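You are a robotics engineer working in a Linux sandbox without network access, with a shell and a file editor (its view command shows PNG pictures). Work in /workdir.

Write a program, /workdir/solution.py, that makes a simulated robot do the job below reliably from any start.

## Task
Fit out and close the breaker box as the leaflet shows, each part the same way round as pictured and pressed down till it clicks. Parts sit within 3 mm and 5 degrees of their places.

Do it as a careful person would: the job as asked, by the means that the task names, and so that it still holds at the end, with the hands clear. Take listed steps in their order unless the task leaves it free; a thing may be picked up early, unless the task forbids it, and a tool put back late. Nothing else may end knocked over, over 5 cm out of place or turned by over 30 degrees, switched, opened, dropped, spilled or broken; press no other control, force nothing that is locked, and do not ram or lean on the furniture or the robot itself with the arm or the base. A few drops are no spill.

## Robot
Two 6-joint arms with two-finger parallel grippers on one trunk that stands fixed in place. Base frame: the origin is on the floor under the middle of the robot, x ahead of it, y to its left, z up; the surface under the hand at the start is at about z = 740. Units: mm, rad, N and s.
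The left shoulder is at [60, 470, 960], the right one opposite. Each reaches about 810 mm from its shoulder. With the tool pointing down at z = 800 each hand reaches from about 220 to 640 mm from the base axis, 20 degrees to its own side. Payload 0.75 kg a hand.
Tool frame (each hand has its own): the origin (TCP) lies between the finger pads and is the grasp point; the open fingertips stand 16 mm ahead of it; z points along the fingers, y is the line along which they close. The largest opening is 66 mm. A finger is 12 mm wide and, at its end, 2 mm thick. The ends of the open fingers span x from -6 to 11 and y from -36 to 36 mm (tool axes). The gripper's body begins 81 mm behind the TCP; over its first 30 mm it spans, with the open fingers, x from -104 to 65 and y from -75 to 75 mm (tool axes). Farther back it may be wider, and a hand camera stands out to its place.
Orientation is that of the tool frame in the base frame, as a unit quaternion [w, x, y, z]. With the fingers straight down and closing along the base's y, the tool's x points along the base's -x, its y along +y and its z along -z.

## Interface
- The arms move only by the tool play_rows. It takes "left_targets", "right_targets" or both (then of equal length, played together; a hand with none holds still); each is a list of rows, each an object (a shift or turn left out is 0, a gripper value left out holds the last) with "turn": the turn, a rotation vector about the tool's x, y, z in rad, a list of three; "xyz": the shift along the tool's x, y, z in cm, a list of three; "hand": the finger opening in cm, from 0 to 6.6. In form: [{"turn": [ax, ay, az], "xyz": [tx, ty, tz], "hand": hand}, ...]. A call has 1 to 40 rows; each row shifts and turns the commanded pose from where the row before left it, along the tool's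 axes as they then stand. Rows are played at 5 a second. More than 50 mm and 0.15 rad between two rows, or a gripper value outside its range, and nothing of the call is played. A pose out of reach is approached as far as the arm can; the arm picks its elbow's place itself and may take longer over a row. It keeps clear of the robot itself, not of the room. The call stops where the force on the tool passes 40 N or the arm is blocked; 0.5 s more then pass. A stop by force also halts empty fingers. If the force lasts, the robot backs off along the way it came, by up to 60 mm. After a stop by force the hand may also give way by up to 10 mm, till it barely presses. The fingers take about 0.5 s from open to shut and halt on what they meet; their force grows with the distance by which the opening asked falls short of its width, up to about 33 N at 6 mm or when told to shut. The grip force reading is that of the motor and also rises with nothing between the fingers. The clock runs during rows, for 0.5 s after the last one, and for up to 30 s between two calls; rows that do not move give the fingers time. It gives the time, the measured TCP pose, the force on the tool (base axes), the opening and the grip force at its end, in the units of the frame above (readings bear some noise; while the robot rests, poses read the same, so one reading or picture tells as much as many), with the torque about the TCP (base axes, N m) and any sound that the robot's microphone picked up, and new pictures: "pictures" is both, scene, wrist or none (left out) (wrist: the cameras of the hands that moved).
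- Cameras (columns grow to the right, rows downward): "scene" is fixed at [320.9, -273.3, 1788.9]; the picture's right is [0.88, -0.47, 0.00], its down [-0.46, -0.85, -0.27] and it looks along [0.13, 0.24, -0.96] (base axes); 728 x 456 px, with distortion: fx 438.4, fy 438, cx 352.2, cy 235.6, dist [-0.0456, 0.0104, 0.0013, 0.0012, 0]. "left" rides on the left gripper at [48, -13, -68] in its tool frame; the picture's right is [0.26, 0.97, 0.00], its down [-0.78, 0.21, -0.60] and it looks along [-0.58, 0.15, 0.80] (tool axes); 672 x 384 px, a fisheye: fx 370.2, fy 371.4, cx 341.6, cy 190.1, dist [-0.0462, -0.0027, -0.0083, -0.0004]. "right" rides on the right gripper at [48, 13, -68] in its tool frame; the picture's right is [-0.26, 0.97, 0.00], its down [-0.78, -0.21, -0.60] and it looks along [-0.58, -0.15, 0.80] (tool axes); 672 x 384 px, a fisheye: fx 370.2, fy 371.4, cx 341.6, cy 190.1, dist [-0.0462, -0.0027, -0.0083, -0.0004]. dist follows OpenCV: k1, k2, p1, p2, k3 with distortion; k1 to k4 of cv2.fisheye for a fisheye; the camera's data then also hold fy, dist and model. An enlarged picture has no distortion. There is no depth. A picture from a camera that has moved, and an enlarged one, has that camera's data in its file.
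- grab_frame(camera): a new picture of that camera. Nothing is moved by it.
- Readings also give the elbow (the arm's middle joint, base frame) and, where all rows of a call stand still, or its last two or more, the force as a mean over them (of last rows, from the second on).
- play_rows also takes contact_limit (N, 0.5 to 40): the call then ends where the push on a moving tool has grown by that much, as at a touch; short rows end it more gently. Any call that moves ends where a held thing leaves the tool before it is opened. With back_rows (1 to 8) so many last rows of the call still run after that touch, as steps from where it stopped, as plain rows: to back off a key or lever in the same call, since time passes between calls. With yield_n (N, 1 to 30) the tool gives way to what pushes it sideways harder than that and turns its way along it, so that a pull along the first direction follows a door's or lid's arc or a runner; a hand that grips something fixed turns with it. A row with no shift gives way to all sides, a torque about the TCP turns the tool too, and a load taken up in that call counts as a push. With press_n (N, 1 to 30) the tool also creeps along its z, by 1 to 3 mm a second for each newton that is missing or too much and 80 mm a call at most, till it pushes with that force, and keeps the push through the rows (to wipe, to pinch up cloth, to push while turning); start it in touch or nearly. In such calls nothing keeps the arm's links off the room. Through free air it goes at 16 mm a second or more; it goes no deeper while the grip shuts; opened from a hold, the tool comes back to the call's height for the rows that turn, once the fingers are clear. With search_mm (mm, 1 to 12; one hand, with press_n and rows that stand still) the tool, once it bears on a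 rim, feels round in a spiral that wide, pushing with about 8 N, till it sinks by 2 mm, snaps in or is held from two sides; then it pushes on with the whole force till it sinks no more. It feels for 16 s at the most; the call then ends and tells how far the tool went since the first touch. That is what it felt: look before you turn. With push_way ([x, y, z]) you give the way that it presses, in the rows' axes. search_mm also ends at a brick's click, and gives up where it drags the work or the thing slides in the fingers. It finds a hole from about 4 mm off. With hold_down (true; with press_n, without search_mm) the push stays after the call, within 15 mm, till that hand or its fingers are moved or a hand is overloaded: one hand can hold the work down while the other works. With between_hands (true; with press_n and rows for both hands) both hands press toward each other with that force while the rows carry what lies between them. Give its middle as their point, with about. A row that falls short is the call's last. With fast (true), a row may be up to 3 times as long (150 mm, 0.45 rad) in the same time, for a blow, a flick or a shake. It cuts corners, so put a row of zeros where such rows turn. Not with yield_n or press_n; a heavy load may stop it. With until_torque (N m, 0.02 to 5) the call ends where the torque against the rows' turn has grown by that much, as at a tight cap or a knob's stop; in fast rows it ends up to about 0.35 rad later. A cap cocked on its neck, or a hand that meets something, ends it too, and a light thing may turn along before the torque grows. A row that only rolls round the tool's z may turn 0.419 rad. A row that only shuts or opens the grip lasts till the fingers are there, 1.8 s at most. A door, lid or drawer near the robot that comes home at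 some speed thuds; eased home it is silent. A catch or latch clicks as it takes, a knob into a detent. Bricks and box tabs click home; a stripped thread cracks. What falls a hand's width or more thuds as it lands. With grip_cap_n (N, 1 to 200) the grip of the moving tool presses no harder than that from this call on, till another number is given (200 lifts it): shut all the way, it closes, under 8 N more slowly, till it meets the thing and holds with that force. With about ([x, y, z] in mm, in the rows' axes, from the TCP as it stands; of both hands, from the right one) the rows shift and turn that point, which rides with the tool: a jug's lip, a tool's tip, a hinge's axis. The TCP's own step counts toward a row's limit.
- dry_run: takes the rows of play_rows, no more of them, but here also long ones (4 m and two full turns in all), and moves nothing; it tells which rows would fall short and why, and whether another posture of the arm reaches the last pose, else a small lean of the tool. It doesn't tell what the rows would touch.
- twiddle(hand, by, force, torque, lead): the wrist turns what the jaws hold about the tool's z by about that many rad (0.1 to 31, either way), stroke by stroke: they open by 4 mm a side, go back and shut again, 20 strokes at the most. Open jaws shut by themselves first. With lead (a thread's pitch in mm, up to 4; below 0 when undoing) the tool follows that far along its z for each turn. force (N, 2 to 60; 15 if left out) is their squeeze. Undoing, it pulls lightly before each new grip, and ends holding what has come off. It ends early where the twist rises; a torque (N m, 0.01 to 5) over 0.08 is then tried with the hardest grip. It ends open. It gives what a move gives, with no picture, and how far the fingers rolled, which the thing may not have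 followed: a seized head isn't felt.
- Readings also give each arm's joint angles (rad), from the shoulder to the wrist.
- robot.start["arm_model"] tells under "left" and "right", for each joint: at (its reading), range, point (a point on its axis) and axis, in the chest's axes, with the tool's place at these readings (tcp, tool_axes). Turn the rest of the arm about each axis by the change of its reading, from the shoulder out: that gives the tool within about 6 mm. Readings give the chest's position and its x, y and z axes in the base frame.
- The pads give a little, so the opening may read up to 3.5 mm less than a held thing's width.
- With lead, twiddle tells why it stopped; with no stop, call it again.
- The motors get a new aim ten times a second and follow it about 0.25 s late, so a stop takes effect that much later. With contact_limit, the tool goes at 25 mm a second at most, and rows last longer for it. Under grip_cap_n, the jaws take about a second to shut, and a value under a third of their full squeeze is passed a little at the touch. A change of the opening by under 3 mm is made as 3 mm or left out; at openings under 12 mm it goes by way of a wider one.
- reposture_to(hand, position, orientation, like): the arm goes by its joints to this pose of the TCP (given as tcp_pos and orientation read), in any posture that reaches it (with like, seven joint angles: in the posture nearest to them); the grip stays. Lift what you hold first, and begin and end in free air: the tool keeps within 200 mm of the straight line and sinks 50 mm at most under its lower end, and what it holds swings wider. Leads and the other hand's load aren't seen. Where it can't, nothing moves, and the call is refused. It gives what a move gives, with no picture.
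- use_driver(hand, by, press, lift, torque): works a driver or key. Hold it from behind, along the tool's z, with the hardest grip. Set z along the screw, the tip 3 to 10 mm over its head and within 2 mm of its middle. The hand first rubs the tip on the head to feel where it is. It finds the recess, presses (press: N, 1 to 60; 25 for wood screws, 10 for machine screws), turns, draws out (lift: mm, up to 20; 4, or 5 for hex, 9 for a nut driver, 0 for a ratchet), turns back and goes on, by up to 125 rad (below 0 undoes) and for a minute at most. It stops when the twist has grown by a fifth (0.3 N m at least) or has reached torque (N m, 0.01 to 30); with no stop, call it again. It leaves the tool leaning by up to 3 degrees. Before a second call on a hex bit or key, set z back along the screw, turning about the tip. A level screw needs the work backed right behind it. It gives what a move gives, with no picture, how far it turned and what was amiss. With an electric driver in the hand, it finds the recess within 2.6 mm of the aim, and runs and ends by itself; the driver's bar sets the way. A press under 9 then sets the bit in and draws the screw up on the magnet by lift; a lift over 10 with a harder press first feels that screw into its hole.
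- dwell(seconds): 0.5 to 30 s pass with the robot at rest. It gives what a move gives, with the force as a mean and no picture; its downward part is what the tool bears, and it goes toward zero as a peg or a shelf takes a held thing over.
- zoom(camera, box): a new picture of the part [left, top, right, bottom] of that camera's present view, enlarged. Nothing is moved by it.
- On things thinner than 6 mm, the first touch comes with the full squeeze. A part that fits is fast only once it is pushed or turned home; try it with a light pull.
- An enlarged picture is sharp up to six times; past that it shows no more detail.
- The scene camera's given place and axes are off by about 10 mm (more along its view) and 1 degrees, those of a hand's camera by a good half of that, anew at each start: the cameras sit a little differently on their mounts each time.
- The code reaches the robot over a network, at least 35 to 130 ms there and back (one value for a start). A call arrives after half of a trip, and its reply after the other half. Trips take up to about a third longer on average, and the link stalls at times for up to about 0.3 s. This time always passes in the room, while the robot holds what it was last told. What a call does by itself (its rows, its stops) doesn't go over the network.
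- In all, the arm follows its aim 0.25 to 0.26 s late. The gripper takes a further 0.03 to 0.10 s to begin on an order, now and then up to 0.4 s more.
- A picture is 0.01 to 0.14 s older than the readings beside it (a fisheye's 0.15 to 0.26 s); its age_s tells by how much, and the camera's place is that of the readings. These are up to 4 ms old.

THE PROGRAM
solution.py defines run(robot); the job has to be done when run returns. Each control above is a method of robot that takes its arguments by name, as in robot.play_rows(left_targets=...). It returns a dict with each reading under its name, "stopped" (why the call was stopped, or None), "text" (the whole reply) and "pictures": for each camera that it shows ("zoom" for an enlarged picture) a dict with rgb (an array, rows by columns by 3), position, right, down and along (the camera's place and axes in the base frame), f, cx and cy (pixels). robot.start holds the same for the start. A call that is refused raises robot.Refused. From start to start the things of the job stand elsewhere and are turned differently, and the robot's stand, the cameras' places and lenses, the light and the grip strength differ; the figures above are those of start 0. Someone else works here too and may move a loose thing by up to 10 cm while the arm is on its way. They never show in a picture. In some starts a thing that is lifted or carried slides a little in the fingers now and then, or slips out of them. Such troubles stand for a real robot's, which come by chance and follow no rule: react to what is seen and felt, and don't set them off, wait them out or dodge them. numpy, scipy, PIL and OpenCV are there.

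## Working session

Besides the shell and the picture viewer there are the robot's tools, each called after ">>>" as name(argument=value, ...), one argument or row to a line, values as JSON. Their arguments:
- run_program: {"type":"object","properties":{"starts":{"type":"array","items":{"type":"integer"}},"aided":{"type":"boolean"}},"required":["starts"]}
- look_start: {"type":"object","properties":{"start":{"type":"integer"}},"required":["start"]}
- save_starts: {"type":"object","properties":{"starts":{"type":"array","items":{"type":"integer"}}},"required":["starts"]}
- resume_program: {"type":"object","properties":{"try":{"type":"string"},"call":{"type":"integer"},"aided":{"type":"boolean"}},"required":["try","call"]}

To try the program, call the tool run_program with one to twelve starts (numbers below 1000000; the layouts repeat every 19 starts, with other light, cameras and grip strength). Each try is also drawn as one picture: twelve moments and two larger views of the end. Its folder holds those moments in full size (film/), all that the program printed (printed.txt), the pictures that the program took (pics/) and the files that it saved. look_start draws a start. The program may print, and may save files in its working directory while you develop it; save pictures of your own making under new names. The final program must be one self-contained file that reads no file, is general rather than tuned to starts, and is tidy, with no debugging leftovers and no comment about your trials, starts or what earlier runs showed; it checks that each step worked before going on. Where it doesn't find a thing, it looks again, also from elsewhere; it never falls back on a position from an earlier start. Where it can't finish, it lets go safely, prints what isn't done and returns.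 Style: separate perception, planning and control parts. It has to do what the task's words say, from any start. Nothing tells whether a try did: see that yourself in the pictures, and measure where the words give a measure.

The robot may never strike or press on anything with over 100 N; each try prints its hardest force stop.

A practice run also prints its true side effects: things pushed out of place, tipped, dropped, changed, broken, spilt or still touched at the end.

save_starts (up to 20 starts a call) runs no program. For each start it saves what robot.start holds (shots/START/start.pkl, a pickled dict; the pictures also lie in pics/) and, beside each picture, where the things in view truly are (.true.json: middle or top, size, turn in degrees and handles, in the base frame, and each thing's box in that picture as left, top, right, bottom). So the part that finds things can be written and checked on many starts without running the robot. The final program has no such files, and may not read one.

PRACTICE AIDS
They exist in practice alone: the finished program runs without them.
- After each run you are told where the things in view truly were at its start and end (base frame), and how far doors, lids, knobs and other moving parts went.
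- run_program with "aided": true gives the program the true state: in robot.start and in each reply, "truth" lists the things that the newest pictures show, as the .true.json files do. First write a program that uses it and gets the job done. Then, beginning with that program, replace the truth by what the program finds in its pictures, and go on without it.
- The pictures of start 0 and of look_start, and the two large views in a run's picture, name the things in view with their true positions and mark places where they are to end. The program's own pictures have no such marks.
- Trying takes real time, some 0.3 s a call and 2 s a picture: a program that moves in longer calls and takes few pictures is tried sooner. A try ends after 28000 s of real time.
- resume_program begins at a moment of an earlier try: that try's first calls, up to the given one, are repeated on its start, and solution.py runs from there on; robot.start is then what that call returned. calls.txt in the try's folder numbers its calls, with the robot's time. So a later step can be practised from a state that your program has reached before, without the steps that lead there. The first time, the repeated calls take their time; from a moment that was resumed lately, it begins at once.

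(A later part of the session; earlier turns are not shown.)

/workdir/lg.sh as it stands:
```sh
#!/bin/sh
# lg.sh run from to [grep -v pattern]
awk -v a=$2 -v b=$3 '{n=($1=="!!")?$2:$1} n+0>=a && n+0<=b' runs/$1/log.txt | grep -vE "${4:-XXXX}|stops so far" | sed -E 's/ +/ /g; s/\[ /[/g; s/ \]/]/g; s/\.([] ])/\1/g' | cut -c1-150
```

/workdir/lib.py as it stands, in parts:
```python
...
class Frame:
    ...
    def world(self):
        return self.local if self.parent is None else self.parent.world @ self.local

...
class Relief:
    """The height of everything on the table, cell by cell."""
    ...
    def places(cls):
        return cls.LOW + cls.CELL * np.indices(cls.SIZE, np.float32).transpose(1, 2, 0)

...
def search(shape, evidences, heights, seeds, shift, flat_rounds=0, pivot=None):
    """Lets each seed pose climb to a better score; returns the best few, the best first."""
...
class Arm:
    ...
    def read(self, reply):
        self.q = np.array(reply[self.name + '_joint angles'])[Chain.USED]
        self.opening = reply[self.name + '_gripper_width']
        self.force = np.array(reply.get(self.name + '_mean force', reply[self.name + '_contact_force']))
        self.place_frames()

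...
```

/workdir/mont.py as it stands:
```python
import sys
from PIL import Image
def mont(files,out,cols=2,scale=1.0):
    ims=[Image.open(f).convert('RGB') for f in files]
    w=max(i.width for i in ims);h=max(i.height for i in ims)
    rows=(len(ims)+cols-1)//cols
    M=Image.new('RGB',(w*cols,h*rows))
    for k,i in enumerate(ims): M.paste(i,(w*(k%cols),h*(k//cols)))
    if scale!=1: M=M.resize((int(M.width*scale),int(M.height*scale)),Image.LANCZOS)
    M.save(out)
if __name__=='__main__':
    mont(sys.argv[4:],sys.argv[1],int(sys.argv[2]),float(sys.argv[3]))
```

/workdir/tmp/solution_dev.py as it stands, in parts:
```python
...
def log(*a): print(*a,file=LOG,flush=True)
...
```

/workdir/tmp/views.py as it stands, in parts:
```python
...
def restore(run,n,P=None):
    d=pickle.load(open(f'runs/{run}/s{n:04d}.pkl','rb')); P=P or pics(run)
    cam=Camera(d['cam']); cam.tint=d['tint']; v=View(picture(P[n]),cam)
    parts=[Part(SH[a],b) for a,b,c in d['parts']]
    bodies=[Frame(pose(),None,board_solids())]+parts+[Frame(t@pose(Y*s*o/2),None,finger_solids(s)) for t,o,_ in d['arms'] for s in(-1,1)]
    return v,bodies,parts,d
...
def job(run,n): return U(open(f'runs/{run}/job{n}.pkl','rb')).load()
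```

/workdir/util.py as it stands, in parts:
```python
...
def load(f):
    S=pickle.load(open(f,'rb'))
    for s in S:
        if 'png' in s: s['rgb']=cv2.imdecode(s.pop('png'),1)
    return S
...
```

View /workdir/runs/027_start108/film/06_564s.png

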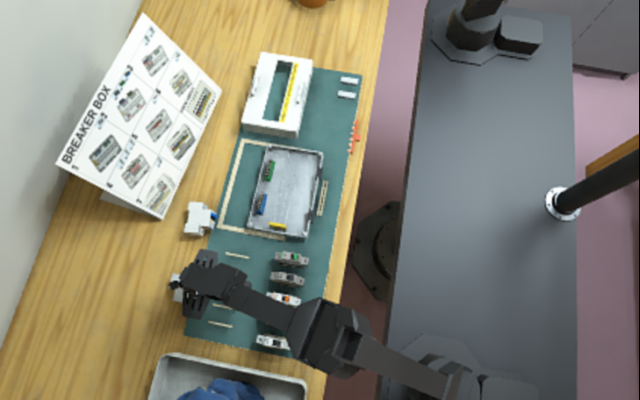

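```bash
cd /workdir && cat src/f_scene*; ls shots | head -30
```

```text
# ======================================================================================
# Perception: the whole scene
# ======================================================================================

class Scene:
    """What lies where, as far as the cameras have shown it."""

    AREA = np.array([[-230, -540], [310, 500]])

    def __init__(self, robot):
        self.robot, self.lens = robot, robot.start['pictures']['scene']
        self.board = Frame(pose(), None, board_solids())
        self.base = Part(BASE, NEST)
        self.parts, self.arms, self.phantoms = [self.base], [], []
        self.camera = Camera(shifted(camera_pose(self.lens), [-520, 0, -748]), Frame(pose()))
        self.fixtures = Relief([self.board]).heights

    @property
    def robot_pose(self):
        return self.camera.world @ inv(camera_pose(self.lens))

    def loose(self, shape=None):
        return [p for p in self.parts if p.parent is None and (p.shape is shape if shape else p is not self.base)]

    def fitted(self):
        return [p for p in self.parts if p.parent is self.base]

    def part_in(self, place):
        return next((p for p in self.fitted() if np.linalg.norm(p.local[:3, 3] - place) < 5), None)

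    def bodies(self, without=None):
        things = [p for p in self.parts if without not in p.chain()]
        return [self.board] + things + [f for arm in self.arms for f in arm.fingers + arm.links]

    def relief(self, without=None):
        hands = {arm.hand for arm in self.arms} | {without}
        return Relief([p for p in self.parts if hands.isdisjoint(p.chain())], self.fixtures)

    def zoom(self, low, high):
        """A picture from the scene camera of a block of space; None if that lies outside its view."""
        lens, size = self.lens, np.array(self.lens['rgb'].shape[1::-1])
        points = apply(inv(self.camera.world), list(itertools.product(*zip(low, high))))
        matrix = np.array([[lens['f'], 0, lens['cx']], [0, lens.get('fy', lens['f']), lens['cy']], [0, 0, 1]])
        pixels = cv2.projectPoints(points, 0 * X, 0 * X, matrix, np.array(lens.get('dist', np.zeros(5))))[0][:, 0]
        first, last = np.clip([pixels.min(0), pixels.max(0)], 0, size)
        if (last - first).min() < 8:
            return None
        extent = np.maximum(last - first, size / 6)
        first = np.clip((first + last - extent) / 2, 0, size - extent)
        return self.robot.zoom(camera='scene', box=[int(v) for v in (*first, *(first + extent))])['pictures']['zoom']

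    def find_board(self):
        """Works out the scene camera's pose over the board."""
        origin, bodies = self.camera.parent, self.bodies()
        view = View(self.zoom((-260, -480, 0), (260, 480, 0)), self.camera)
        align(view, bodies, origin, spread((60, 60, 15), (1, 1, 2)))
        align(view, bodies, origin, spread(15, 1), 4)
        views = [View(self.zoom((-170, y - 150, 0), (170, y + 150, 0)), self.camera) for y in (-280, 0, 280)]
        refine(views, bodies, bodies, {origin: (origin.local, spread(15, 1.5))}, (12, 8, 8, 5, 3, 2, 2))
        return agreement(views, bodies, [self.board])[0]

    def find_base(self):
        """Looks from above whether the base has slid, and where to."""
        base, bodies, rng = self.base, self.bodies(), np.random.default_rng(0)
        view = View(self.zoom(base.middle - (130, 170, 0), base.middle + (130, 170, 0)), self.camera)
        traced, before = [base] + self.fitted(), base.local
        results = [(0.2, before)]
        top = next((p for p in traced if p.shape is COVER), base)
        evidence, seeds = Evidence(view, self.bodies(base)), before[None]
        for size in (1, 0.4, 0.15, 0.06):
            steps = rng.normal(size=(1000, 3)) * (30, 30, 8 * DEG) * size
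            poses = np.repeat(seeds, 1000 // len(seeds), 0) @ pose(steps * (X + Y), Rotation.from_rotvec(steps * Z).as_matrix())
            seeds = poses[np.argsort(-evidence.score(top.shape, poses @ inv(before) @ top.world, 1.5))[:10]]
        for base.local, tilt in ((before, 0.2), (seeds[0], 1)):
            leeway = base.leeway((4, 4, 1.5 * tilt), (tilt, tilt, 2))
            refine([view], bodies, traced, {base: (base.local, leeway)}, (12, 8, 8, 5, 3, 2))
            results.append((agreement([view], bodies, traced)[0] / (1 + tilt / 10), base.local))
        base.local = max(results, key=lambda r: r[0])[1]
        trace('  base?', *[r[0] for r in results[1:]], (base.local - before)[:3, 3], base, view)
        shift, turn = apart(before, base.local)
        if shift < 1.8 and turn < 1.2 * DEG:
            base.local = before

    def mosaic(self):
        """The table from the scene camera as if that looked straight down, a millimetre to a pixel."""
        (x0, y0), (x1, y1) = self.AREA
        x, y, height = self.camera.world[:3, 3]
        camera = Camera(pose([x, y, height], np.array([Y, X, -Z]).T))
        camera.tint = self.camera.tint
        rgb = np.zeros((x1 - x0, y1 - y0, 3), np.uint8)
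        for rows, columns in itertools.product(np.array_split(np.arange(x0, x1), 2), np.array_split(np.arange(y0, y1), 4)):
            tile = self.zoom((rows[0], columns[0], 0), (rows[-1], columns[-1], 0))
            if tile is not None:
                points = apply(inv(self.camera.world), rows[:, None, None] * X + columns[:, None] * Y)
                pixels = tile['f'] * points[..., :2] / points[..., 2:] + (tile['cx'], tile['cy'])
                rgb[np.ix_(rows - x0, columns - y0)] = sample(tile['rgb'], pixels)
        return View({'rgb': rgb, 'f': height, 'cx': y - y0, 'cy': x - x0}, camera)

    def missing(self, shape):
        return sum(s is shape for s, _ in LEAFLET) + (shape is BASE) - sum(p.shape is shape for p in self.parts)

    def discover(self, view):
        """Looks in a view for the parts that are not accounted for."""
        for shape in 2 * LARGEST_FIRST:
            for material in dict.fromkeys((shape.mark, shape.material)):
                if self.missing(shape):
                    self.parts += self.look_for(shape, material, view, self.missing(shape))

    def look_for(self, shape, material, view, count):
        heights, evidence, finds = self.relief().without_ridges(), Evidence(view, self.bodies(), 2), {}
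        ambiguous = any(self.missing(other) for other in LARGEST_FIRST if other is not shape and other.radius == shape.radius)
        guesses = [guess_poses(shape, material, evidence, heights, pixel)
                   for pixel in evidence.leads(shape, material, count + 3)] + guess_stands(shape, evidence)
        for score, seeds in sorted(guesses, key=lambda guess: -guess[0]):
            trace('lead', shape.name, seeds[0][:3, 3].round(), score)
            if score < 0.4 or sum(fit > 0.12 + 0.2 * score for fit in finds.values()) >= count:
                break
            part = Part(shape, seeds[0])
            part.close_up = self.zoom(part.middle - shape.radius, part.middle + shape.radius * (X + Y))
            views = [View(part.close_up, self.camera)] if part.close_up else []
            views += [view] if view.camera.parent or not views else []
            fit, mark = locate(part, views, self.bodies(), heights, seeds)
            fit *= near_board(part.middle) * (mark > 0.3 or not ambiguous)
            fit *= 0.5 if apply(part.world, shape.corners)[:, 2].min() > 30 and abs(part.middle[1]) > 130 else 1
            misled = 0 if view.camera.parent else sum(np.linalg.norm(part.middle - at) < 20 for at in self.phantoms)
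            part.local = max(part.local @ shape.twins, key=lambda placed: placed[2, 2])
            part.fit = fit  # DEV
            rivals = [other for other in finds if np.linalg.norm(other.middle - part.middle) < 0.6 * shape.radius]
            if fit > 0.17 and misled < 2 and all(fit / 2 ** misled > finds[other] for other in rivals):
                finds = {other: finds[other] for other in finds if other not in rivals} | {part: fit / 2 ** misled}
        return sorted(finds, key=finds.get, reverse=True)[:count]

    def strays(self, view):
        """The lying parts that a view does not show where they were."""
        bodies = self.bodies()
        evidence, result = Evidence(view, bodies, 2), []
        for part in self.loose():
            cells = cv2.erode(np.uint8(evidence.owners == bodies.index(part)), disc(0.8)) > 0
            cells &= cv2.dilate(np.uint8(evidence.materials == OTHER), disc(6)) == 0
            wrong = (evidence.explained[cells] < 0.15).sum() / (cells.sum() + 6)
            trace('    stray?', part.shape.name, cells.sum(), wrong) if wrong > 0.2 else 0
            if wrong > (0.25 if part.shape is COVER else 0.45):
                result.append(part)
        return result

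    def overview(self):
        return View(self.zoom((-200, -440, 0), (220, 420, 0)), self.camera)

    def confirm(self, part):
        """Fits a lying part to a new close-up.  Returns whether it may be there: one that is hidden may."""
        part.close_up = self.zoom(part.middle - part.shape.radius, part.middle + part.shape.radius * (X + Y))
        if part.close_up:
            view = View(part.close_up, self.camera)
            if Evidence(view, self.bodies(part)).support(part)[0] > 0.45:
                return self.relocate(part, [view])
        part.close_up = None
        return True

    def dismiss(self, part):
        """Forgets a part that proved not to be there, and notes the place so as not to be misled again."""
        self.parts.remove(part)
        self.phantoms.append(part.middle)

    def relocate(self, part, views):
        before, others = part.local, self.bodies(part)
        fit = locate(part, views, others, self.relief(part).without_ridges(), np.array([before] * 5))[0]
        found = fit > 0.13 and agreement(views[:1], others + [part], [part], 4)[0] > 0.2
        part.local = part.shape.nearest(part.local, before) if found else before
        return found

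    def survey(self, doubtful=()):
        """Finds the parts that are missing or have moved; the doubtful ones get a close look."""
        view = self.mosaic()
        for part in [p for p in self.loose() if p in doubtful] + [p for p in self.strays(view) if p not in doubtful]:
            if not self.confirm(part):
                self.parts.remove(part)
        self.discover(view)
        self.map_surroundings(view)
        trace('survey', view, *self.loose())
        return view  # DEV

    def map_surroundings(self, view):
        """Marks as tall whatever stands beside the board, what lies out of view, and the robot's stand."""
        evidence, places = Evidence(view, self.bodies(), 2), Relief.places()
        foreign = (evidence.explained < 0.2) & (view.likeness(SHADE, evidence.grid) < 0.5)
        foreign &= np.maximum(view.likeness(YELLOW, evidence.grid), view.likeness(PINE, evidence.grid)) <= view.likeness(
            WHITE, evidence.grid) + 0.1
        x, y = np.moveaxis(view.on_plane(evidence.grid, 0)[..., :2], -1, 0)
        foreign &= (x > -190) & ((x > 175) | (abs(y) > 425))
        _, labels, stats, _ = cv2.connectedComponentsWithStats(cv2.morphologyEx(np.uint8(foreign), cv2.MORPH_OPEN, disc(2)))
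        foreign = np.uint8((labels > 0) & (stats[labels, cv2.CC_STAT_AREA] > 400))
        foreign = sample(cv2.morphologyEx(foreign, cv2.MORPH_CLOSE, disc(10)), (places - self.AREA[0])[..., ::-1] / 2) > 0
        x = places[..., 0]
        foreign |= (x > -200) & ((places < self.AREA[0]) | (places > self.AREA[1])).any(-1)
        heights = np.where(foreign, 80 + 1.8 * np.maximum(x - 200, 0), -8)
        stand = apply(self.robot_pose, [210, 0, 845])
        heights[x < stand[0]] = stand[2]
        self.fixtures = Relief([self.board], np.float32(heights)).heights


def find_fingers(arm, view):
    """Tells the arm's model how its camera sits on its mount, if the outlines of both fingers can be fitted."""
    model, results = arm.model, []
    offsets = sorted(itertools.product((0, -1, 1), (0, -1, 1), range(-3, 4)), key=np.linalg.norm)
    for start in [model.mount] + list(model.nominal[1] @ pose(np.multiply(offsets, (7, 7, 9)))):
        arm.camera.local = start
        information = refine([view], arm.fingers, arm.fingers, {arm.camera: (start, spread((7, 7, 12), 0.7))},
                             (40, 30, 20, 12, 8, 5, 3, 2) if results else (5, 3, 2, 2))
        results.append((min(agreement([view], arm.fingers, [f])[0] for f in arm.fingers), arm.camera.local, information))
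        if results[-1][0] > 0.33:
            break
    fit, mount, information = max(results, key=lambda r: r[0])
    trace('fingers', arm.name, fit, len(results), difference(model.nominal[1], mount)[:3])
    if fit > 0.24:
        model.add_mount(mount, information)
    arm.place_frames()


def glance(scene, arm, base_doubt=1):
    """A view from the hand's camera, by which the arm's model and the base's pose are corrected."""
    picture = scene.robot.zoom(camera=arm.name, box=[75, 0, 615, 200])['pictures']['zoom']
    view, model, base = View(picture, arm.camera, arm.links), arm.model, scene.base
    if len(model.mounts) < 3 and not arm.load:
        find_fingers(arm, view)
    bodies, doubt = scene.bodies(), model.doubt(arm.q)
    traced = [scene.board, base] + [p for p in scene.fitted() if p.shape.material == WHITE]
    priors = {arm.hand: (arm.tool, 2 * doubt),
              base: (base.local, base_doubt ** 2 * base.leeway((0.8, 0.8, 0.15), (0.1, 0.15, 0.4)))}
    if np.trace(doubt[:3, :3]) + 150 ** 2 * np.trace(doubt[3:, 3:]) > 5 ** 2:
        align(view, bodies, arm.hand, doubt)
    information = refine([view], bodies, traced, priors, (12 * base_doubt, 12, 8, 5, 3, 2))
    fit, count = agreement([view], bodies, traced)
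    trace('glance', arm.name, fit, count, (arm.tool - priors[arm.hand][0])[:3, 3], 'base', base.local[:3, 3], rotvec(base.local) / DEG)
    if fit > 0.2 and count > 40:
        shared = information[:6, 6:] @ np.linalg.solve(information[6:, 6:] + np.linalg.inv(priors[base][1]), information[6:, :6])
        model.add_sighting(arm.q, arm.tool, information[:6, :6] - shared)
        arm.correction = (arm.q, difference(model.forward(arm.q), arm.camera.world @ inv(model.mount)))
    else:
        base.local = priors[base][0]
    arm.place_frames()
    return view


def check_way_round(scene, part, view):
    """Turns the busbar, whose sides look much alike, end for end if the views so far speak for that."""
    bodies, fits = scene.bodies(), []
    ways = part.local @ BUSBAR_WAYS
    for way in ways:
        fits.append(0)
        for start in way @ pose(np.outer((-1.6, 0, 1.6), X)):
            part.local = start
            refine([view], bodies, [part], {part: (start, part.leeway((1.5, 1.5, 1), 3))}, (12, 8, 5, 3, 2), 4)
            fits[-1] = max(fits[-1], agreement([view], bodies, [part], 4)[0])
    margin = part.margin + fits[0] - fits[1]
    trace('  way round', *fits, margin)
    part.local, part.margin = ways[int(margin < 0)], abs(margin)
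    if margin < 0:
        part.gripped = part.local


def refit_held(scene, part, view):
    """Finds how a part sits between the fingers, where it can slide and swing.  Returns how well it fits."""
    others, shape, results = scene.bodies(part), part.shape, []
    evidence, rng, seeds = Evidence(view, others, 5), np.random.default_rng(0), part.local[None]
    for size in (1, 0.5, 0.25, 0.12):
        steps = rng.normal(size=(600 // len(seeds), len(seeds), 3)) * (7, 25 * DEG, 7) * size
        swings = Rotation.from_rotvec((steps * Y).reshape(-1, 3)).as_matrix().reshape(*steps.shape, 3)
        poses = (pose(TIP + steps * (X + Z), swings) @ pose(-TIP) @ seeds).reshape(-1, 4, 4)
        seeds = poses[np.argsort(-evidence.score(shape, part.parent.world @ poses, 1.5))[:10]]
    for start, play in ((part.gripped, 0.6), (part.gripped, 3), (seeds[0], 1.5)):
        carry, part.local = adjoint(inv(start) @ pose(TIP)), start
        leeway = carry @ spread((play, 0.4, play), (1, 2 + play, 1)) @ carry.T
        refine([view], others + [part], [part], {part: (start, leeway)}, (12, 8, 5, 3, 2) if play < 2 else (24, 16, 8, 5, 3, 2))
        slide = np.linalg.norm(apply(start, shape.middle) - apply(part.gripped, shape.middle))
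        results.append((agreement([view], others + [part], [part])[0] / (1 + slide / 25 + apart(start, part.gripped)[1]), part.local))
    trace('  held', *[r[0] for r in results], *[apart(part.gripped, r[1])[0] for r in results])
    (fit, part.local), slipped = results[0], max(results[1:], key=lambda r: r[0])
    if slipped[0] > 1.25 * fit + 0.03:
        fit, part.local = slipped
        part.gripped = part.local
    return fit
0
1
10
11
12
13
14
15
16
17
18
2
3
4
5
6
7
8
9
```

```bash
cd /workdir && cat > tmp/x.py <<'E'
exec(open('tmp/views.py').read())
j=job('027_start108',348); sc=j.scene
H=sc.fixtures; P=Relief.places(); print(H.shape,P[0,0],P[-1,-1])
im=cv2.applyColorMap(np.uint8(np.clip(H+10,0,200)*1.25),cv2.COLORMAP_JET)
cv2.imwrite('tmp/h.png',im)
for x in (-100,0,30,50,100):
    i=np.argmin(abs(P[:,0,0]-x)); print(x,P[i,(H[i]>50)&(P[i,:,1]>0),1][:1])
E
python3 - < tmp/x.py; grep survey runs/027_start108/log.txt | cut -c1-40; python3 mont.py tmp/m.png 1 1 runs/027_start108/v0419.jpg tmp/h.png; cat shots/13/pics/*scene*.true.json | python3 -c "
import json,sys
d=json.load(sys.stdin)
print(d if not isinstance(d,list) else [(t['name'],t.get('centre'),t.get('size')) for t in d])" | cut -c1-3000
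```

```text
(560, 880) [-420. -660.] [418.5 658.5]
-100 [477.]
0 [486.]
30 [486.]
50 [483.]
100 [474.]
34 survey v34 <cover [  70. -280.   30.]
419 survey v419 <cover [  70. -280.   30
446 survey v446 <cover [  70. -280.   30
490 survey v490 <cover [  70. -280.   30
{'time_s': 0.0, 'things': [{'name': 'neutral bar', 'centre': [430.0, -135.0, 763.0], 'size': [52.0, 12.0, 30.0], 'yaw': -90.0, 'tilt': 0, 'foot_top_z': [748.0, 778.0], 'box': [362, 139, 370, 164]}, {'name': 'earth bar', 'centre': [427.0, -201.0, 754.0], 'size': [52.0, 12.0, 30.0], 'yaw': -173.0, 'tilt': 90, 'foot_top_z': [748.0, 760.0], 'box': [361, 123, 382, 136]}, {'name': 'cable entry', 'centre': [368.0, -115.0, 757.0], 'size': [34.0, 14.0, 18.0], 'yaw': -90.0, 'tilt': 0, 'foot_top_z': [748.0, 766.0], 'box': [387, 155, 395, 172]}, {'name': 'cable entry', 'centre': [310.0, -255.0, 747.0], 'size': [34.0, 14.0, 18.0], 'yaw': 110.0, 'tilt': 90, 'foot_top_z': [740.0, 754.0], 'box': [417, 112, 426, 127]}, {'name': 'red-lever main switch', 'centre': [663.0, 376.0, 764.0], 'size': [36.0, 82.0, 71.0], 'yaw': 0.0, 'tilt': 90, 'foot_top_z': [740.0, 788.0], 'box': [196, 329, 243, 370]}, {'name': 'blue-lever safety switch', 'centre': [676.0, 190.0, 762.0], 'size': [36.0, 82.0, 71.0], 'yaw': 6.0, 'tilt': 82, 'foot_top_z': [740.0, 785.0], 'box': [212, 244, 251, 285]}, {'name': 'orange-lever breaker', 'centre': [425.0, 350.0, 783.0], 'size': [18.0, 82.0, 71.0], 'yaw': -90.0, 'tilt': 0, 'foot_top_z': [748.0, 819.0], 'box': [311, 350, 352, 366]}, {'name': 'black-lever breaker', 'centre': [425.0, 450.0, 783.0], 'size': [18.0, 82.0, 71.0], 'yaw': -90.0, 'tilt': 0, 'foot_top_z': [748.0, 819.0], 'box': [301, 400, 345, 417]}, {'name': 'black-lever breaker', 'centre': [425.0, 300.0, 783.0], 'size': [18.0, 82.0, 71.0], 'yaw': -90.0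, 'tilt': 0, 'foot_top_z': [748.0, 819.0], 'box': [316, 325, 357, 342]}, {'name': 'green-lever breaker', 'centre': [425.0, 400.0, 783.0], 'size': [18.0, 82.0, 71.0], 'yaw': -90.0, 'tilt': 0, 'foot_top_z': [748.0, 819.0], 'box': [307, 374, 348, 391]}, {'name': 'green-lever breaker', 'centre': [425.0, 250.0, 783.0], 'size': [18.0, 82.0, 71.0], 'yaw': -90.0, 'tilt': 0, 'foot_top_z': [748.0, 819.0], 'box': [321, 301, 360, 319]}, {'name': 'comb busbar', 'centre': [322.0, -129.0, 747.0], 'size': [106.0, 13.0, 29.0], 'yaw': -89.0, 'tilt': 92, 'foot_top_z': [740.0, 754.0], 'box': [401, 142, 416, 183]}, {'name': 'front cover', 'centre': [560.0, -210.0, 778.0], 'size': [240.0, 156.0, 60.0], 'yaw': -90.0, 'tilt': 0, 'foot_top_z': [748.0, 808.0], 'box': [275, 66, 357, 167]}, {'name': 'blanking plate', 'centre': [368.0, -255.0, 754.0], 'size': [18.0, 50.0, 12.0], 'yaw': -90.0, 'tilt': 0, 'foot_top_z': [748.0, 760.0], 'box': [388, 109, 409, 119]}, {'name': 'blanking plate', 'centre': [368.0, -305.0, 754.0], 'size': [18.0, 50.0, 12.0], 'yaw': -90.0, 'tilt': 0, 'foot_top_z': [748.0, 760.0], 'box': [391, 92, 408, 102]}, {'name': 'breaker box board', 'centre': [490.0, 70.0, 748.0], 'size': [820.0, 320.0, 16.0], 'yaw': -90.0, 'tilt': 0, 'foot_top_z': [740.0, 756.0], 'box': [214, 80, 414, 431]}]}
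```

View /workdir/tmp/m.png

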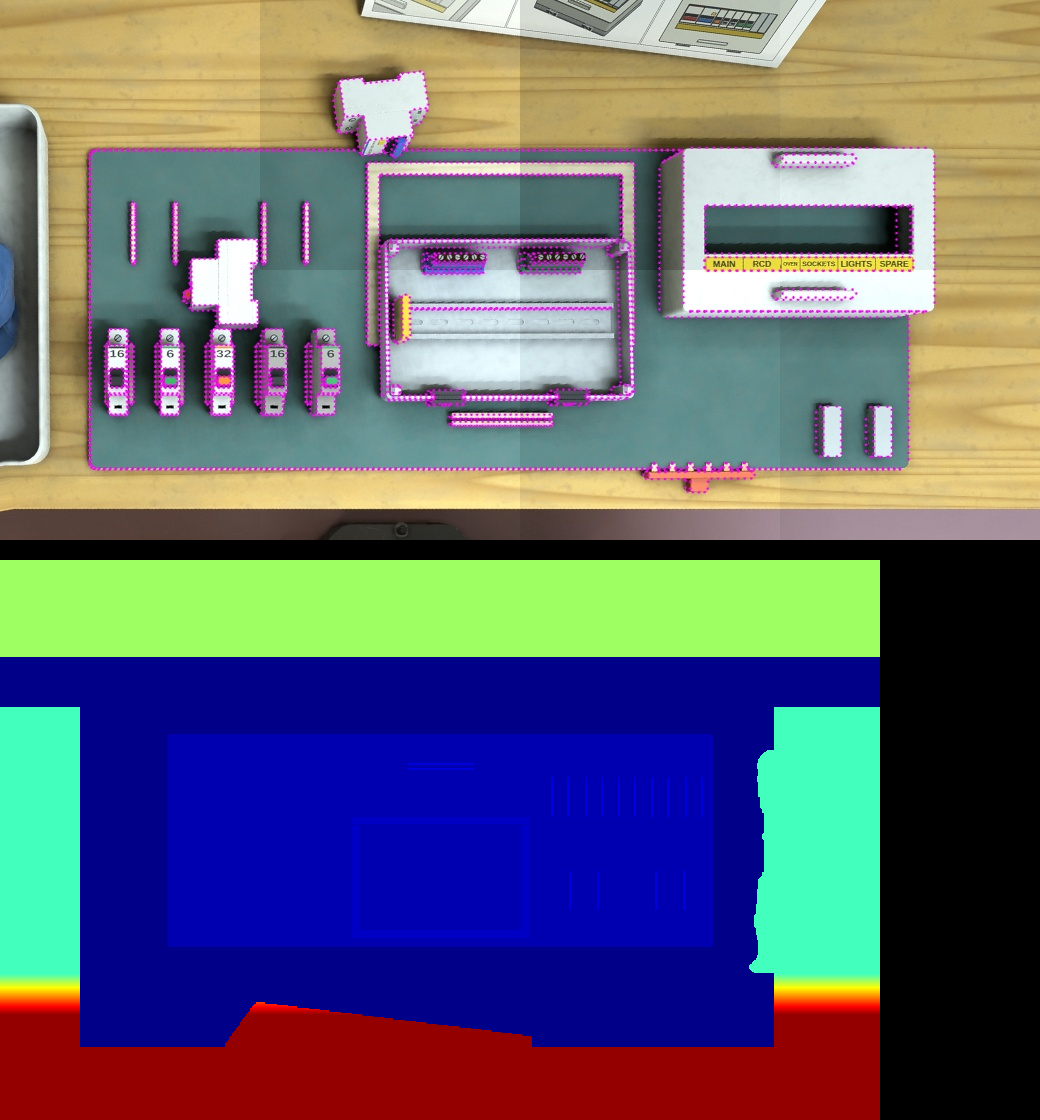

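```bash
cd /workdir && cat > tmp/x.py <<'E'
import glob,re,cv2,numpy as np
seen={}
for r in sorted(glob.glob('runs/0[12][0-9]_start*'),reverse=True):
    k=int(r.split('start')[1])%19
    try: L=open(r+'/log.txt').read()
    except: continue
    m=re.search(r'survey v(\d+)',L)
    if m and k not in seen:
        im=cv2.imread(f'{r}/v{int(m.group(1)):04d}.jpg')
        if im is not None and im.shape[:2]==(540,1040): seen[k]=(r,im)
print({k:v[0][5:] for k,v in sorted(seen.items())})
ims=[]
for k in sorted(seen):
    im=cv2.resize(seen[k][1],None,fx=.42,fy=.42,interpolation=cv2.INTER_AREA); cv2.putText(im,str(k),(200,215),0,.7,(0,0,255),2); ims.append(im)
while len(ims)%4: ims.append(ims[0]*0)
cv2.imwrite('tmp/m.png',np.vstack([np.hstack(ims[i:i+4]) for i in range(0,len(ims),4)]))
E
python3 - < tmp/x.py; grep -n "class Evidence" -A48 src/e_search*
```

```text
{0: '027_start95', 1: '025_start77', 2: '027_start97', 3: '027_start98', 4: '027_start99', 5: '025_start62', 6: '027_start101', 7: '027_start102', 8: '025_start65', 9: '025_start85', 10: '027_start105', 11: '027_start106', 12: '025_start69', 13: '027_start108', 14: '023_start52', 15: '023_start53', 16: '027_start111', 17: '027_start112', 18: '025_start37'}
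57:class Evidence:
58-    """What a view shows that the known bodies do not account for."""
59-
60-    def __init__(self, view, bodies, step=3):
61-        self.view, self.step, self.grid = view, step, view.grid(step)
62-        placed = view.placed(bodies)
63-        hit, depth, facing = view.cast(placed, self.grid.reshape(-1, 2))
64-        self.depth = np.float32(depth.reshape(self.grid.shape[:2]))
65-        self.materials = np.array([p[1].material for p in placed] + [WOOD])[hit].reshape(self.depth.shape)
66-        self.owners = np.array([p[0] for p in placed] + [-1])[hit].reshape(self.depth.shape)
67-        upright = (facing @ view.camera.world[2, :3] < 0.5).reshape(self.depth.shape) & (self.materials != WOOD)
68-        self.explained = np.maximum.reduce([self.materials == OTHER, view.likeness(self.materials, self.grid),
69-                                            upright * view.likeness(SHADE, self.grid)])
70-        self.maps = {}
71-
72-    def gain(self, material, blur):
73-        """For each cell, the worth of covering it with a lit face and with one that may be in shade."""
74-        if (material, blur) not in self.maps:
75-            lit = self.view.likeness(material, self.grid) * (1 - 0.5 * self.explained) - 0.15 - 0.35 * self.explained
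76-            shaded = np.maximum(lit, 0.8 * self.view.likeness(SHADE, self.grid) - 0.6)
77-            self.maps[material, blur] = [cv2.GaussianBlur(g, (0, 0), blur).ravel() for g in (lit, shaded)]
78-        return self.maps[material, blur]
79-
80-    def edges(self, blur):
81-        """For each of eight directions: how near each cell is to an edge that runs that way."""
82-        if blur not in self.maps:
83-            gu, gv = self.view.gradient
84-            uu, uv, vv = (cv2.blur(cv2.transform(p, np.ones((1, 3))), (self.step | 1,) * 2)[::self.step, ::self.step]
85-                          [:self.depth.shape[0], :self.depth.shape[1]] for p in (gu * gu, gu * gv, gv * gv))
86-            layers = []
87-            for angle in np.arange(8) * np.float32(np.pi / 8):
88-                across = np.float32(np.sin(angle) ** 2 * uu - np.sin(2 * angle) * uv + np.cos(angle) ** 2 * vv)
89-                contrast = np.sqrt(np.maximum(6 * across - 5 * (uu + vv), 0))
90-                layers.append(cv2.GaussianBlur(cv2.dilate(contrast / (contrast + 0.1), disc(blur)), (0, 0), blur))
91-            self.maps[blur] = np.reshape(layers, (8, -1))
92-        return self.maps[blur]
93-
94-    def cells(self, in_camera, points):
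95-        """For each pose and point: its cell in the grid, whether it shows there, and its ray."""
96-        x, y, z = apply_all(in_camera, points)
97-        x, y, (rows, columns) = x / np.maximum(z, 1), y / np.maximum(z, 1), self.depth.shape
98-        u, v = (np.float32(self.view.f / self.step) * c + np.float32(middle / self.step + 0.5)
99-                for c, middle in zip((x, y), self.view.centre))
100-        inside = (u >= 0) & (u < columns) & (v >= 0) & (v < rows)
101-        cells = (v.astype(np.int32) * columns + u.astype(np.int32)) * inside
102-        return cells, inside & (z < self.depth.ravel()[cells] + 6), x, y
103-
104-    def viewpoints(self, shape, poses):
105-        in_camera = inv(self.view.camera.world) @ poses
```

View /workdir/tmp/m.png

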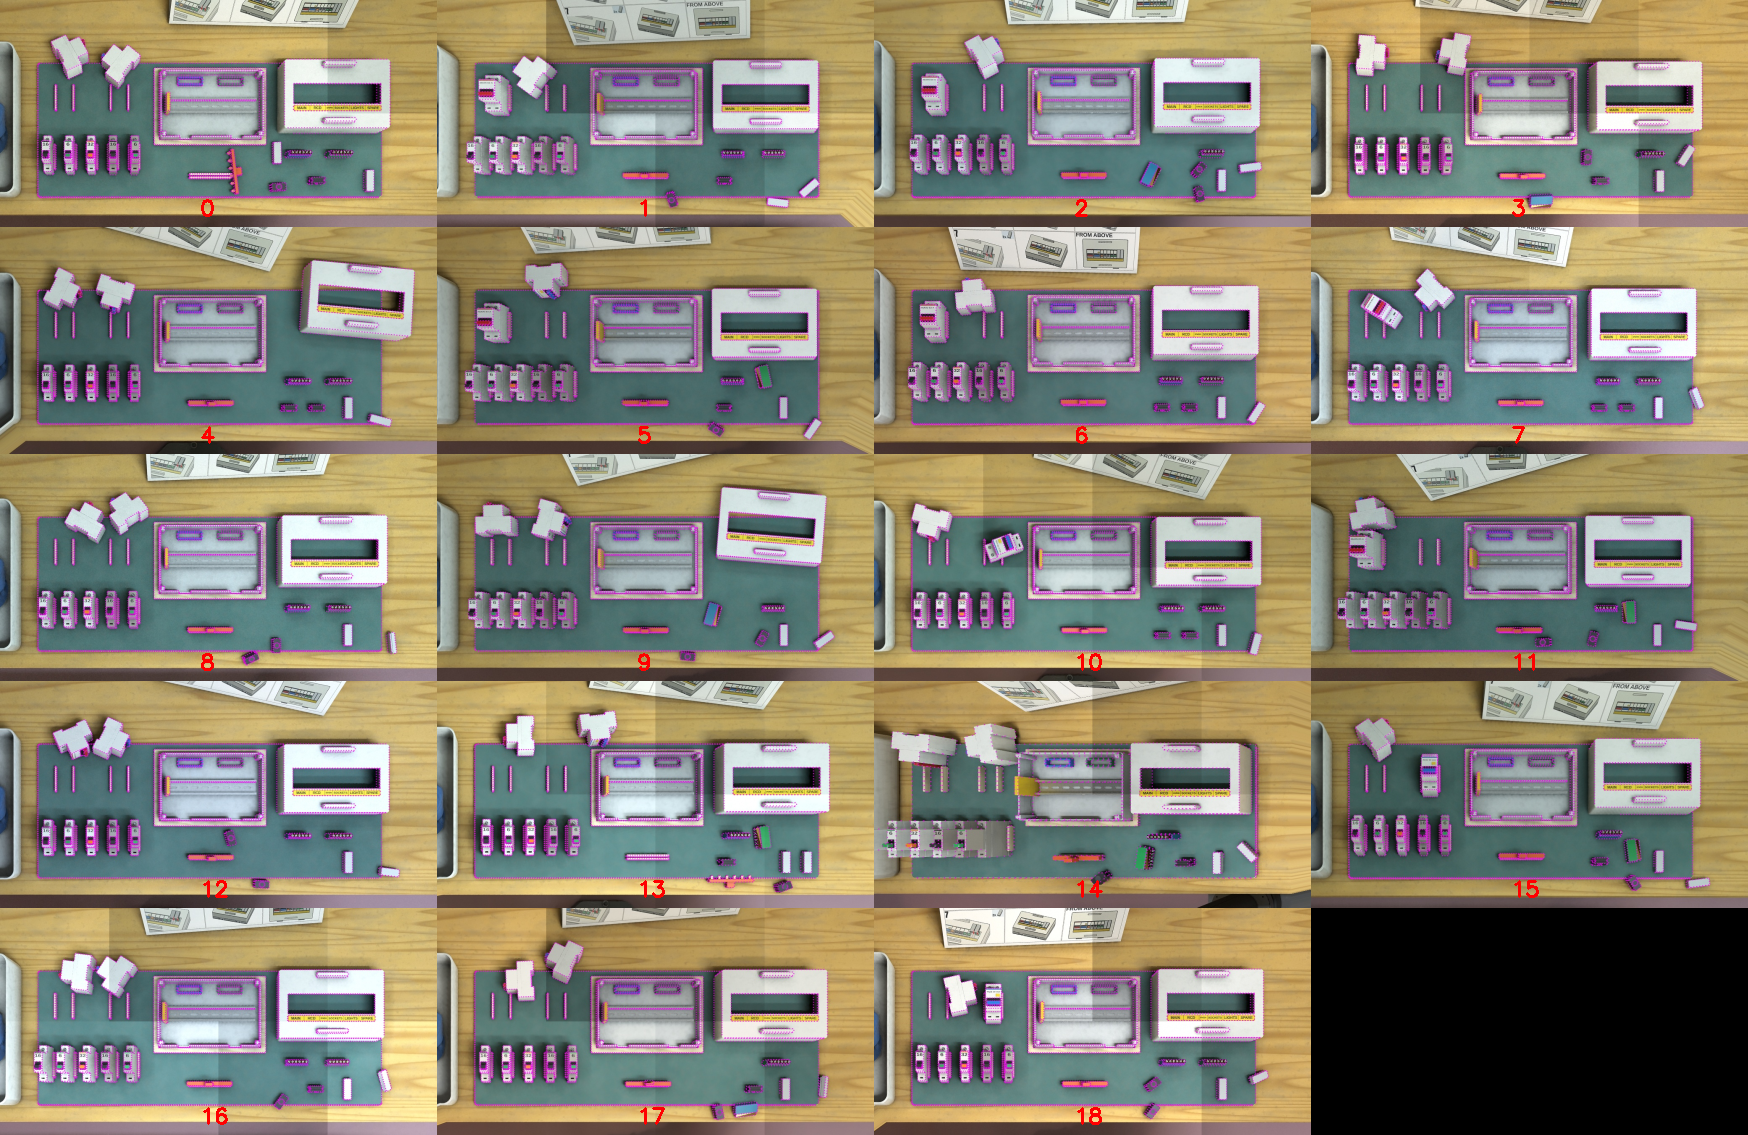

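```bash
cd /workdir && cat > tmp/x.py <<'E'
exec(open('tmp/views.py').read())
v,b,p,d=restore('027_start108',390)
c=v.camera.world
for px in ((260,120),(360,128)):
    u=671-np.array(px)/0.8
    r=c[:3,:3]@np.r_[(u-v.centre)/v.f,1]
    print([ (c[:3,3]+r*(y-c[1,3])/r[1]).round() for y in (430,440,450)])
j=job('027_start108',348); s=j.scene.camera.world[:3,3]; print(s)
for h in (80,100,120): print(h, s[1]+(452-s[1])*(s[2]-h)/s[2])
E
python3 - < tmp/x.py; grep -E "=====|SETBACK|CRASH" runs/027_start105/log.txt | cut -c1-200; ./lg.sh 027_start105 330 535 "glance|held|  fit|lower|press|at grasp|shift in|lined|gripped|lifted" | cut -c1-170 | head -60
```

```text
[array([-29., 430.,  57.]), array([-31., 440.,  55.]), array([-34., 450.,  53.])]
[array([ 73., 430.,  66.]), array([ 74., 440.,  65.]), array([ 76., 450.,  63.])]
[-140.43  347.96 1007.31]
80 443.73707423611734
100 441.67134279514664
120 439.60561135417595
64 ===== t=91 real=149 cpu=26 mem=266 cable entry
105 ===== t=144 real=223 cpu=29 mem=266 cable entry
145 ===== t=193 real=283 cpu=31 mem=266 neutral bar
243 ===== t=358 real=476 cpu=38 mem=266 earth bar
276 ===== t=418 real=540 cpu=40 mem=266 main switch
340 ===== t=516 real=654 cpu=44 mem=266 safety switch
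374 ===== t=557 real=713 cpu=47 mem=266 orange breaker
410 ===== t=600 real=767 cpu=49 mem=266 black breaker
444 ===== t=640 real=819 cpu=53 mem=266 black breaker
518 ===== t=745 real=978 cpu=57 mem=266 green breaker
528 SETBACK the green breaker is not where it was 
551 SETBACK the green breaker is not where it was 
630 ===== t=918 real=1224 cpu=72 mem=266 green breaker
640 SETBACK the green breaker is not where it was 
665 SETBACK the green breaker is not where it was 
748 SETBACK the green breaker is not where it was 
842 SETBACK the left arm was stopped: stopped in row 4 (left hand): the held thing left the tool; the commanded pose is now the measured one 
923 SETBACK the left arm was stopped: stopped in row 6 (left hand): the held thing left the tool; the commanded pose is now the measured one 
1080 ===== t=1374 real=1807 cpu=185 mem=266 busbar
1111 ===== t=1428 real=1847 cpu=187 mem=266 cover
1159 ===== t=1515 real=1909 cpu=190 mem=266 blanking plate
1195 ===== t=1576 real=1952 cpu=193 mem=266 blanking plate
1229 ===== t=1619 real=1989 cpu=196 mem=266 nest
 !! 337 ['heard: snap'] None
340 ===== t=516 real=654 cpu=44 mem=266 safety switch
342 base? 0.46 0.32 [-0 -0.2 -0] <base [17 1 21] t2/2 err [0.3 -0.3 -0.5] dy-1> v342
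345 travel left [1.3 2.1 0.2] reach 514.52
347 lying <safety [81 187 38] t3/4 err [-0.2 0.5 0.1] dy-1> v347 left 45.00 0.28
356 carrying <safety [80 187 64] t3/4 err [0.5 0 0] dy-0> v356
356 put True [17.3 45.9 7.6] [-0 0 1]
358 travel left [-0.2 0 -3] reach 552.55
360 carrying <safety [18 41 116] t2/2 err [-0 -0.7 -0.4] dy-0> v360
364 carrying <safety [19 45 52] t2/2 err [0.1 0.1 -0.1] dy-0> v364
 !! 371 ['heard: snap'] None
374 ===== t=557 real=713 cpu=47 mem=266 orange breaker
376 base? 0.46 0.43 [0.1 0.1 0] <base [17 1 22] t2/2 err [0.3 -0.2 -0.4] dy-1> v376
379 travel left [1 0.7 -0.4] reach 363.73
381 lying <orange [-65 280 36] t0/0 err [0.1 0.4 0.6] dy-0> v381 left 45.00 1.18
389 carrying <orange [-64 280 65] t1/0 err [0.3 -0.4 0.6] dy-0> v389
389 put True [16.8 18.8 7.7] [-0 0 1]
391 travel left [-0.2 -0.3 -2.2] reach 548.07
393 carrying <orange [18 13 117] t2/2 err [0.6 0.1 0.5] dy-1> v393
397 carrying <orange [20 17 53] t2/2 err [-0.2 -0.6 0.2] dy-0> v397
404 wiggle 0 [0.3 -0.1 1.9] [15 -10.9 -1.5] 44.20
 !! 407 ['heard: snap'] None
410 ===== t=600 real=767 cpu=49 mem=266 black breaker
412 base? 0.48 0.44 [-0.3 0.6 0] <base [17 1 22] t2/2 err [0.1 -0.1 -0.3] dy-1> v412
415 travel left [-0.8 0.6 -1.3] reach 371.58
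417 lying <black b [-65 230 36] t0/0 err [0.1 0.3 0.7] dy-0> v417 left 45.00 2.95
425 carrying <black b [-65 229 64] t1/0 err [0.5 -0.6 0.4] dy-0> v425
425 put True [16.8 0.4 7.8] [-0 0 1]
427 travel left [-2 -1.3 -1.9] reach 558.28
430 carrying <black b [17 -3 118] t3/2 err [0.4 -0.5 -0.3] dy0> v430
434 carrying <black b [17 0 55] t3/3 err [0.4 -0.5 -0.4] dy0> v434
 !! 441 ['heard: snap'] None
444 ===== t=640 real=819 cpu=53 mem=266 black breaker
446 base? 0.47 0.44 [-0.2 0.1 0] <base [17 1 22] t2/2 err [0.2 0 -0.2] dy-1> v446
449 travel left [0.4 -0.5 0.8] reach 413.48
451 lying <black b [-65 380 36] t1/0 err [0.1 0.2 0.7] dy-0> v451 left 17.80 3.83
459 carrying <black b [-65 380 64] t2/0 err [-0.3 -0.1 26.9] dy-1> v459
459 put False [-109.5 118.5 0] [0 0 1]
461 travel left [0.4 -8.5 13.6] reach 489.08
467 carrying <black b [-109 111 61] t2/2 err [-1 0.9 25] dy-0> v467
483 travel left [-1.2 -0.5 1.5] reach 372.38
486 travel right [-0.9 0.2 -1.9] reach 523.96
488 lying <black b [-108 110 36] t1/0 err [0.1 1 0.6] dy0> v488 right 45.00 0.88
497 carrying <black b [-109 109 64] t0/0 err [0.4 0.8 0.9] dy-0> v497
497 put True [16.7 -17 7.9] [-0 0 1]
499 travel right [-0.7 0.2 -1.2] reach 527.28
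501 carrying <black b [17 -24 118] t2/2 err [0.5 -0.8 0.6] dy0> v501
506 carrying <black b [18 -18 54] t2/2 err [0.1 -0.7 0.5] dy-0> v506
512 wiggle 0 [0.5 -0.4 2] [-8.9 -7.4 11] 44.20
 !! 515 ['heard: snap'] None
518 ===== t=745 real=978 cpu=57 mem=266 green breaker
520 base? 0.47 0.43 [0.5 0 0] <base [18 1 22] t2/2 err [0.1 -0 -0.2] dy-0> v520
523 travel right [0.2 0.2 1.4] reach 372.71
526 travel left [-0.6 -1.1 -2.1] reach 421.60
528 absent <green b [-65 330 36] t1/90 err [0.1 27.4 18.8]> v528
528 SETBACK the green breaker is not where it was 
534 travel left [-1.5 0.3 0.8] reach 372.33
535 base? 0.50 0.46 [0.6 0.1 -0] <base [18 1 22] t2> v535
```

```bash
cd /workdir && ./lg.sh 027_start105 449 484 "held|  fit" | cut -c1-170 | head -50; python3 mont.py tmp/m.png 3 0.7 runs/027_start105/v0451.jpg runs/027_start105/v0459.jpg runs/027_start105/v0467.jpg; grep -E "^(45[0-9]|46[0-9]) " runs/027_start105/joints.txt | cut -d' ' -f1-6,25-
```

```text
449 travel left [0.4 -0.5 0.8] reach 413.48
451 glance left 0.41 421 [-0.3 0.1 0.3] base [16.7 1 2.9] [0.2 2.3 -0.5]
451 lying <black b [-65 380 36] t1/0 err [0.1 0.2 0.7] dy-0> v451 left 17.80 3.83
453 lower 4.97 [-2 0.6 3.6] [-7.9 1.1 3]
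454 lower 2.48 [0.7 0.2 3.3] [0.8 0.4 -0.4]
455 lower 0.00 [0.5 0.1 0.5] [-2.8 0.7 3.7]
455 at grasp [0.5 0.1 0.5] [-2.8 0.7 3.7]
456 gripped 17.80 17.30 [0.5 -0.5 -0.3]
457 lifted 30 [-0.1 0 29.5]
459 glance left 0.40 292 [0.3 0.2 -0.4] base [16.7 1 2.9] [0.2 2.3 -0.5]
459 carrying <black b [-65 380 64] t2/0 err [-0.3 -0.1 26.9] dy-1> v459
459 shift in hand [-0.3 0 -0.1 1.3 1.9 -0.2]
459 put False [-109.5 118.5 0] [0 0 1]
461 travel left [0.4 -8.5 13.6] reach 489.08
467 glance left 0.46 387 [-0.1 0 0.1] base [16.3 1.1 2.9] [0.2 2.3 -0.3]
467 carrying <black b [-109 111 61] t2/2 err [-1 0.9 25] dy-0> v467
475 lined up [1.3 -8.3 13.4]
476 lower 22.42 [0.6 -6.7 26] [-4.9 -0.5 7.5]
477 lower 19.43 [0.7 -6.8 25.6] [-5.2 0.6 10.8]
483 travel left [-1.2 -0.5 1.5] reach 372.38
450 1 approach 1 0 0 0.1690 0.3740 1.8380 0.0490 1.0730 0.1660 1.6700 -0.4500 4.3000
452 1 glide 9 0 0 0.1660 0.4660 1.8610 0.0580 0.9620 0.1520 1.6000 -0.9000 3.6000
453 1 lower 1 0 0 0.1640 0.4760 1.8620 0.0580 0.9620 0.1520 -7.9000 1.1000 3.0000
454 1 lower 1 0 0 0.1640 0.4760 1.8610 0.0580 0.9510 0.1520 0.8000 0.4000 -0.4000
455 1 lower 1 0 0 0.1640 0.4830 1.8610 0.0590 0.9460 0.1500 -2.8000 0.7000 3.7000
456 1 close_on 1 3 0 0.1660 0.4850 1.8610 0.0580 0.9440 0.1550 -6.5900 1.2000 3.6000
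457 1 glide 6 0 1 0.1660 0.4220 1.8450 0.0560 1.0260 0.1550 -0.4000 -0.2000 -8.6000
458 1 pick 1 0 1 0.1660 0.4220 1.8450 0.0560 1.0260 0.1550 0.5700 0.1000 -8.5500
460 1 swing 27 1 1 0.7350 0.6480 1.4470 0.2020 1.1340 0.6650 2.4000 -2.9000 21.9000
462 1 follow_freely 1 0 1 0.7350 0.6490 1.4430 0.2010 1.1380 0.6670 -8.3000 4.3000 18.5000
463 1 follow_freely 1 0 1 0.7370 0.6580 1.4290 0.1950 1.1550 0.6700 -10.2000 5.7000 20.2000
464 1 follow_freely 1 0 1 0.7370 0.6600 1.4240 0.1950 1.1610 0.6700 -9.2000 5.4000 19.9000
465 1 follow_freely 1 0 1 0.7370 0.6440 1.4520 0.1950 1.1270 0.6680 4.2000 -7.8000 17.8000
466 1 line_up 1 0 1 0.7370 0.6420 1.4560 0.1950 1.1240 0.6680 4.5900 -7.2400 17.2600
468 1 follow_freely 1 0 1 0.7370 0.6420 1.4540 0.1950 1.1260 0.6680 -8.0000 4.6000 17.9000
469 1 follow_freely 1 0 1 0.7370 0.6480 1.4450 0.1940 1.1360 0.6680 -9.5000 4.9000 21.9000
```

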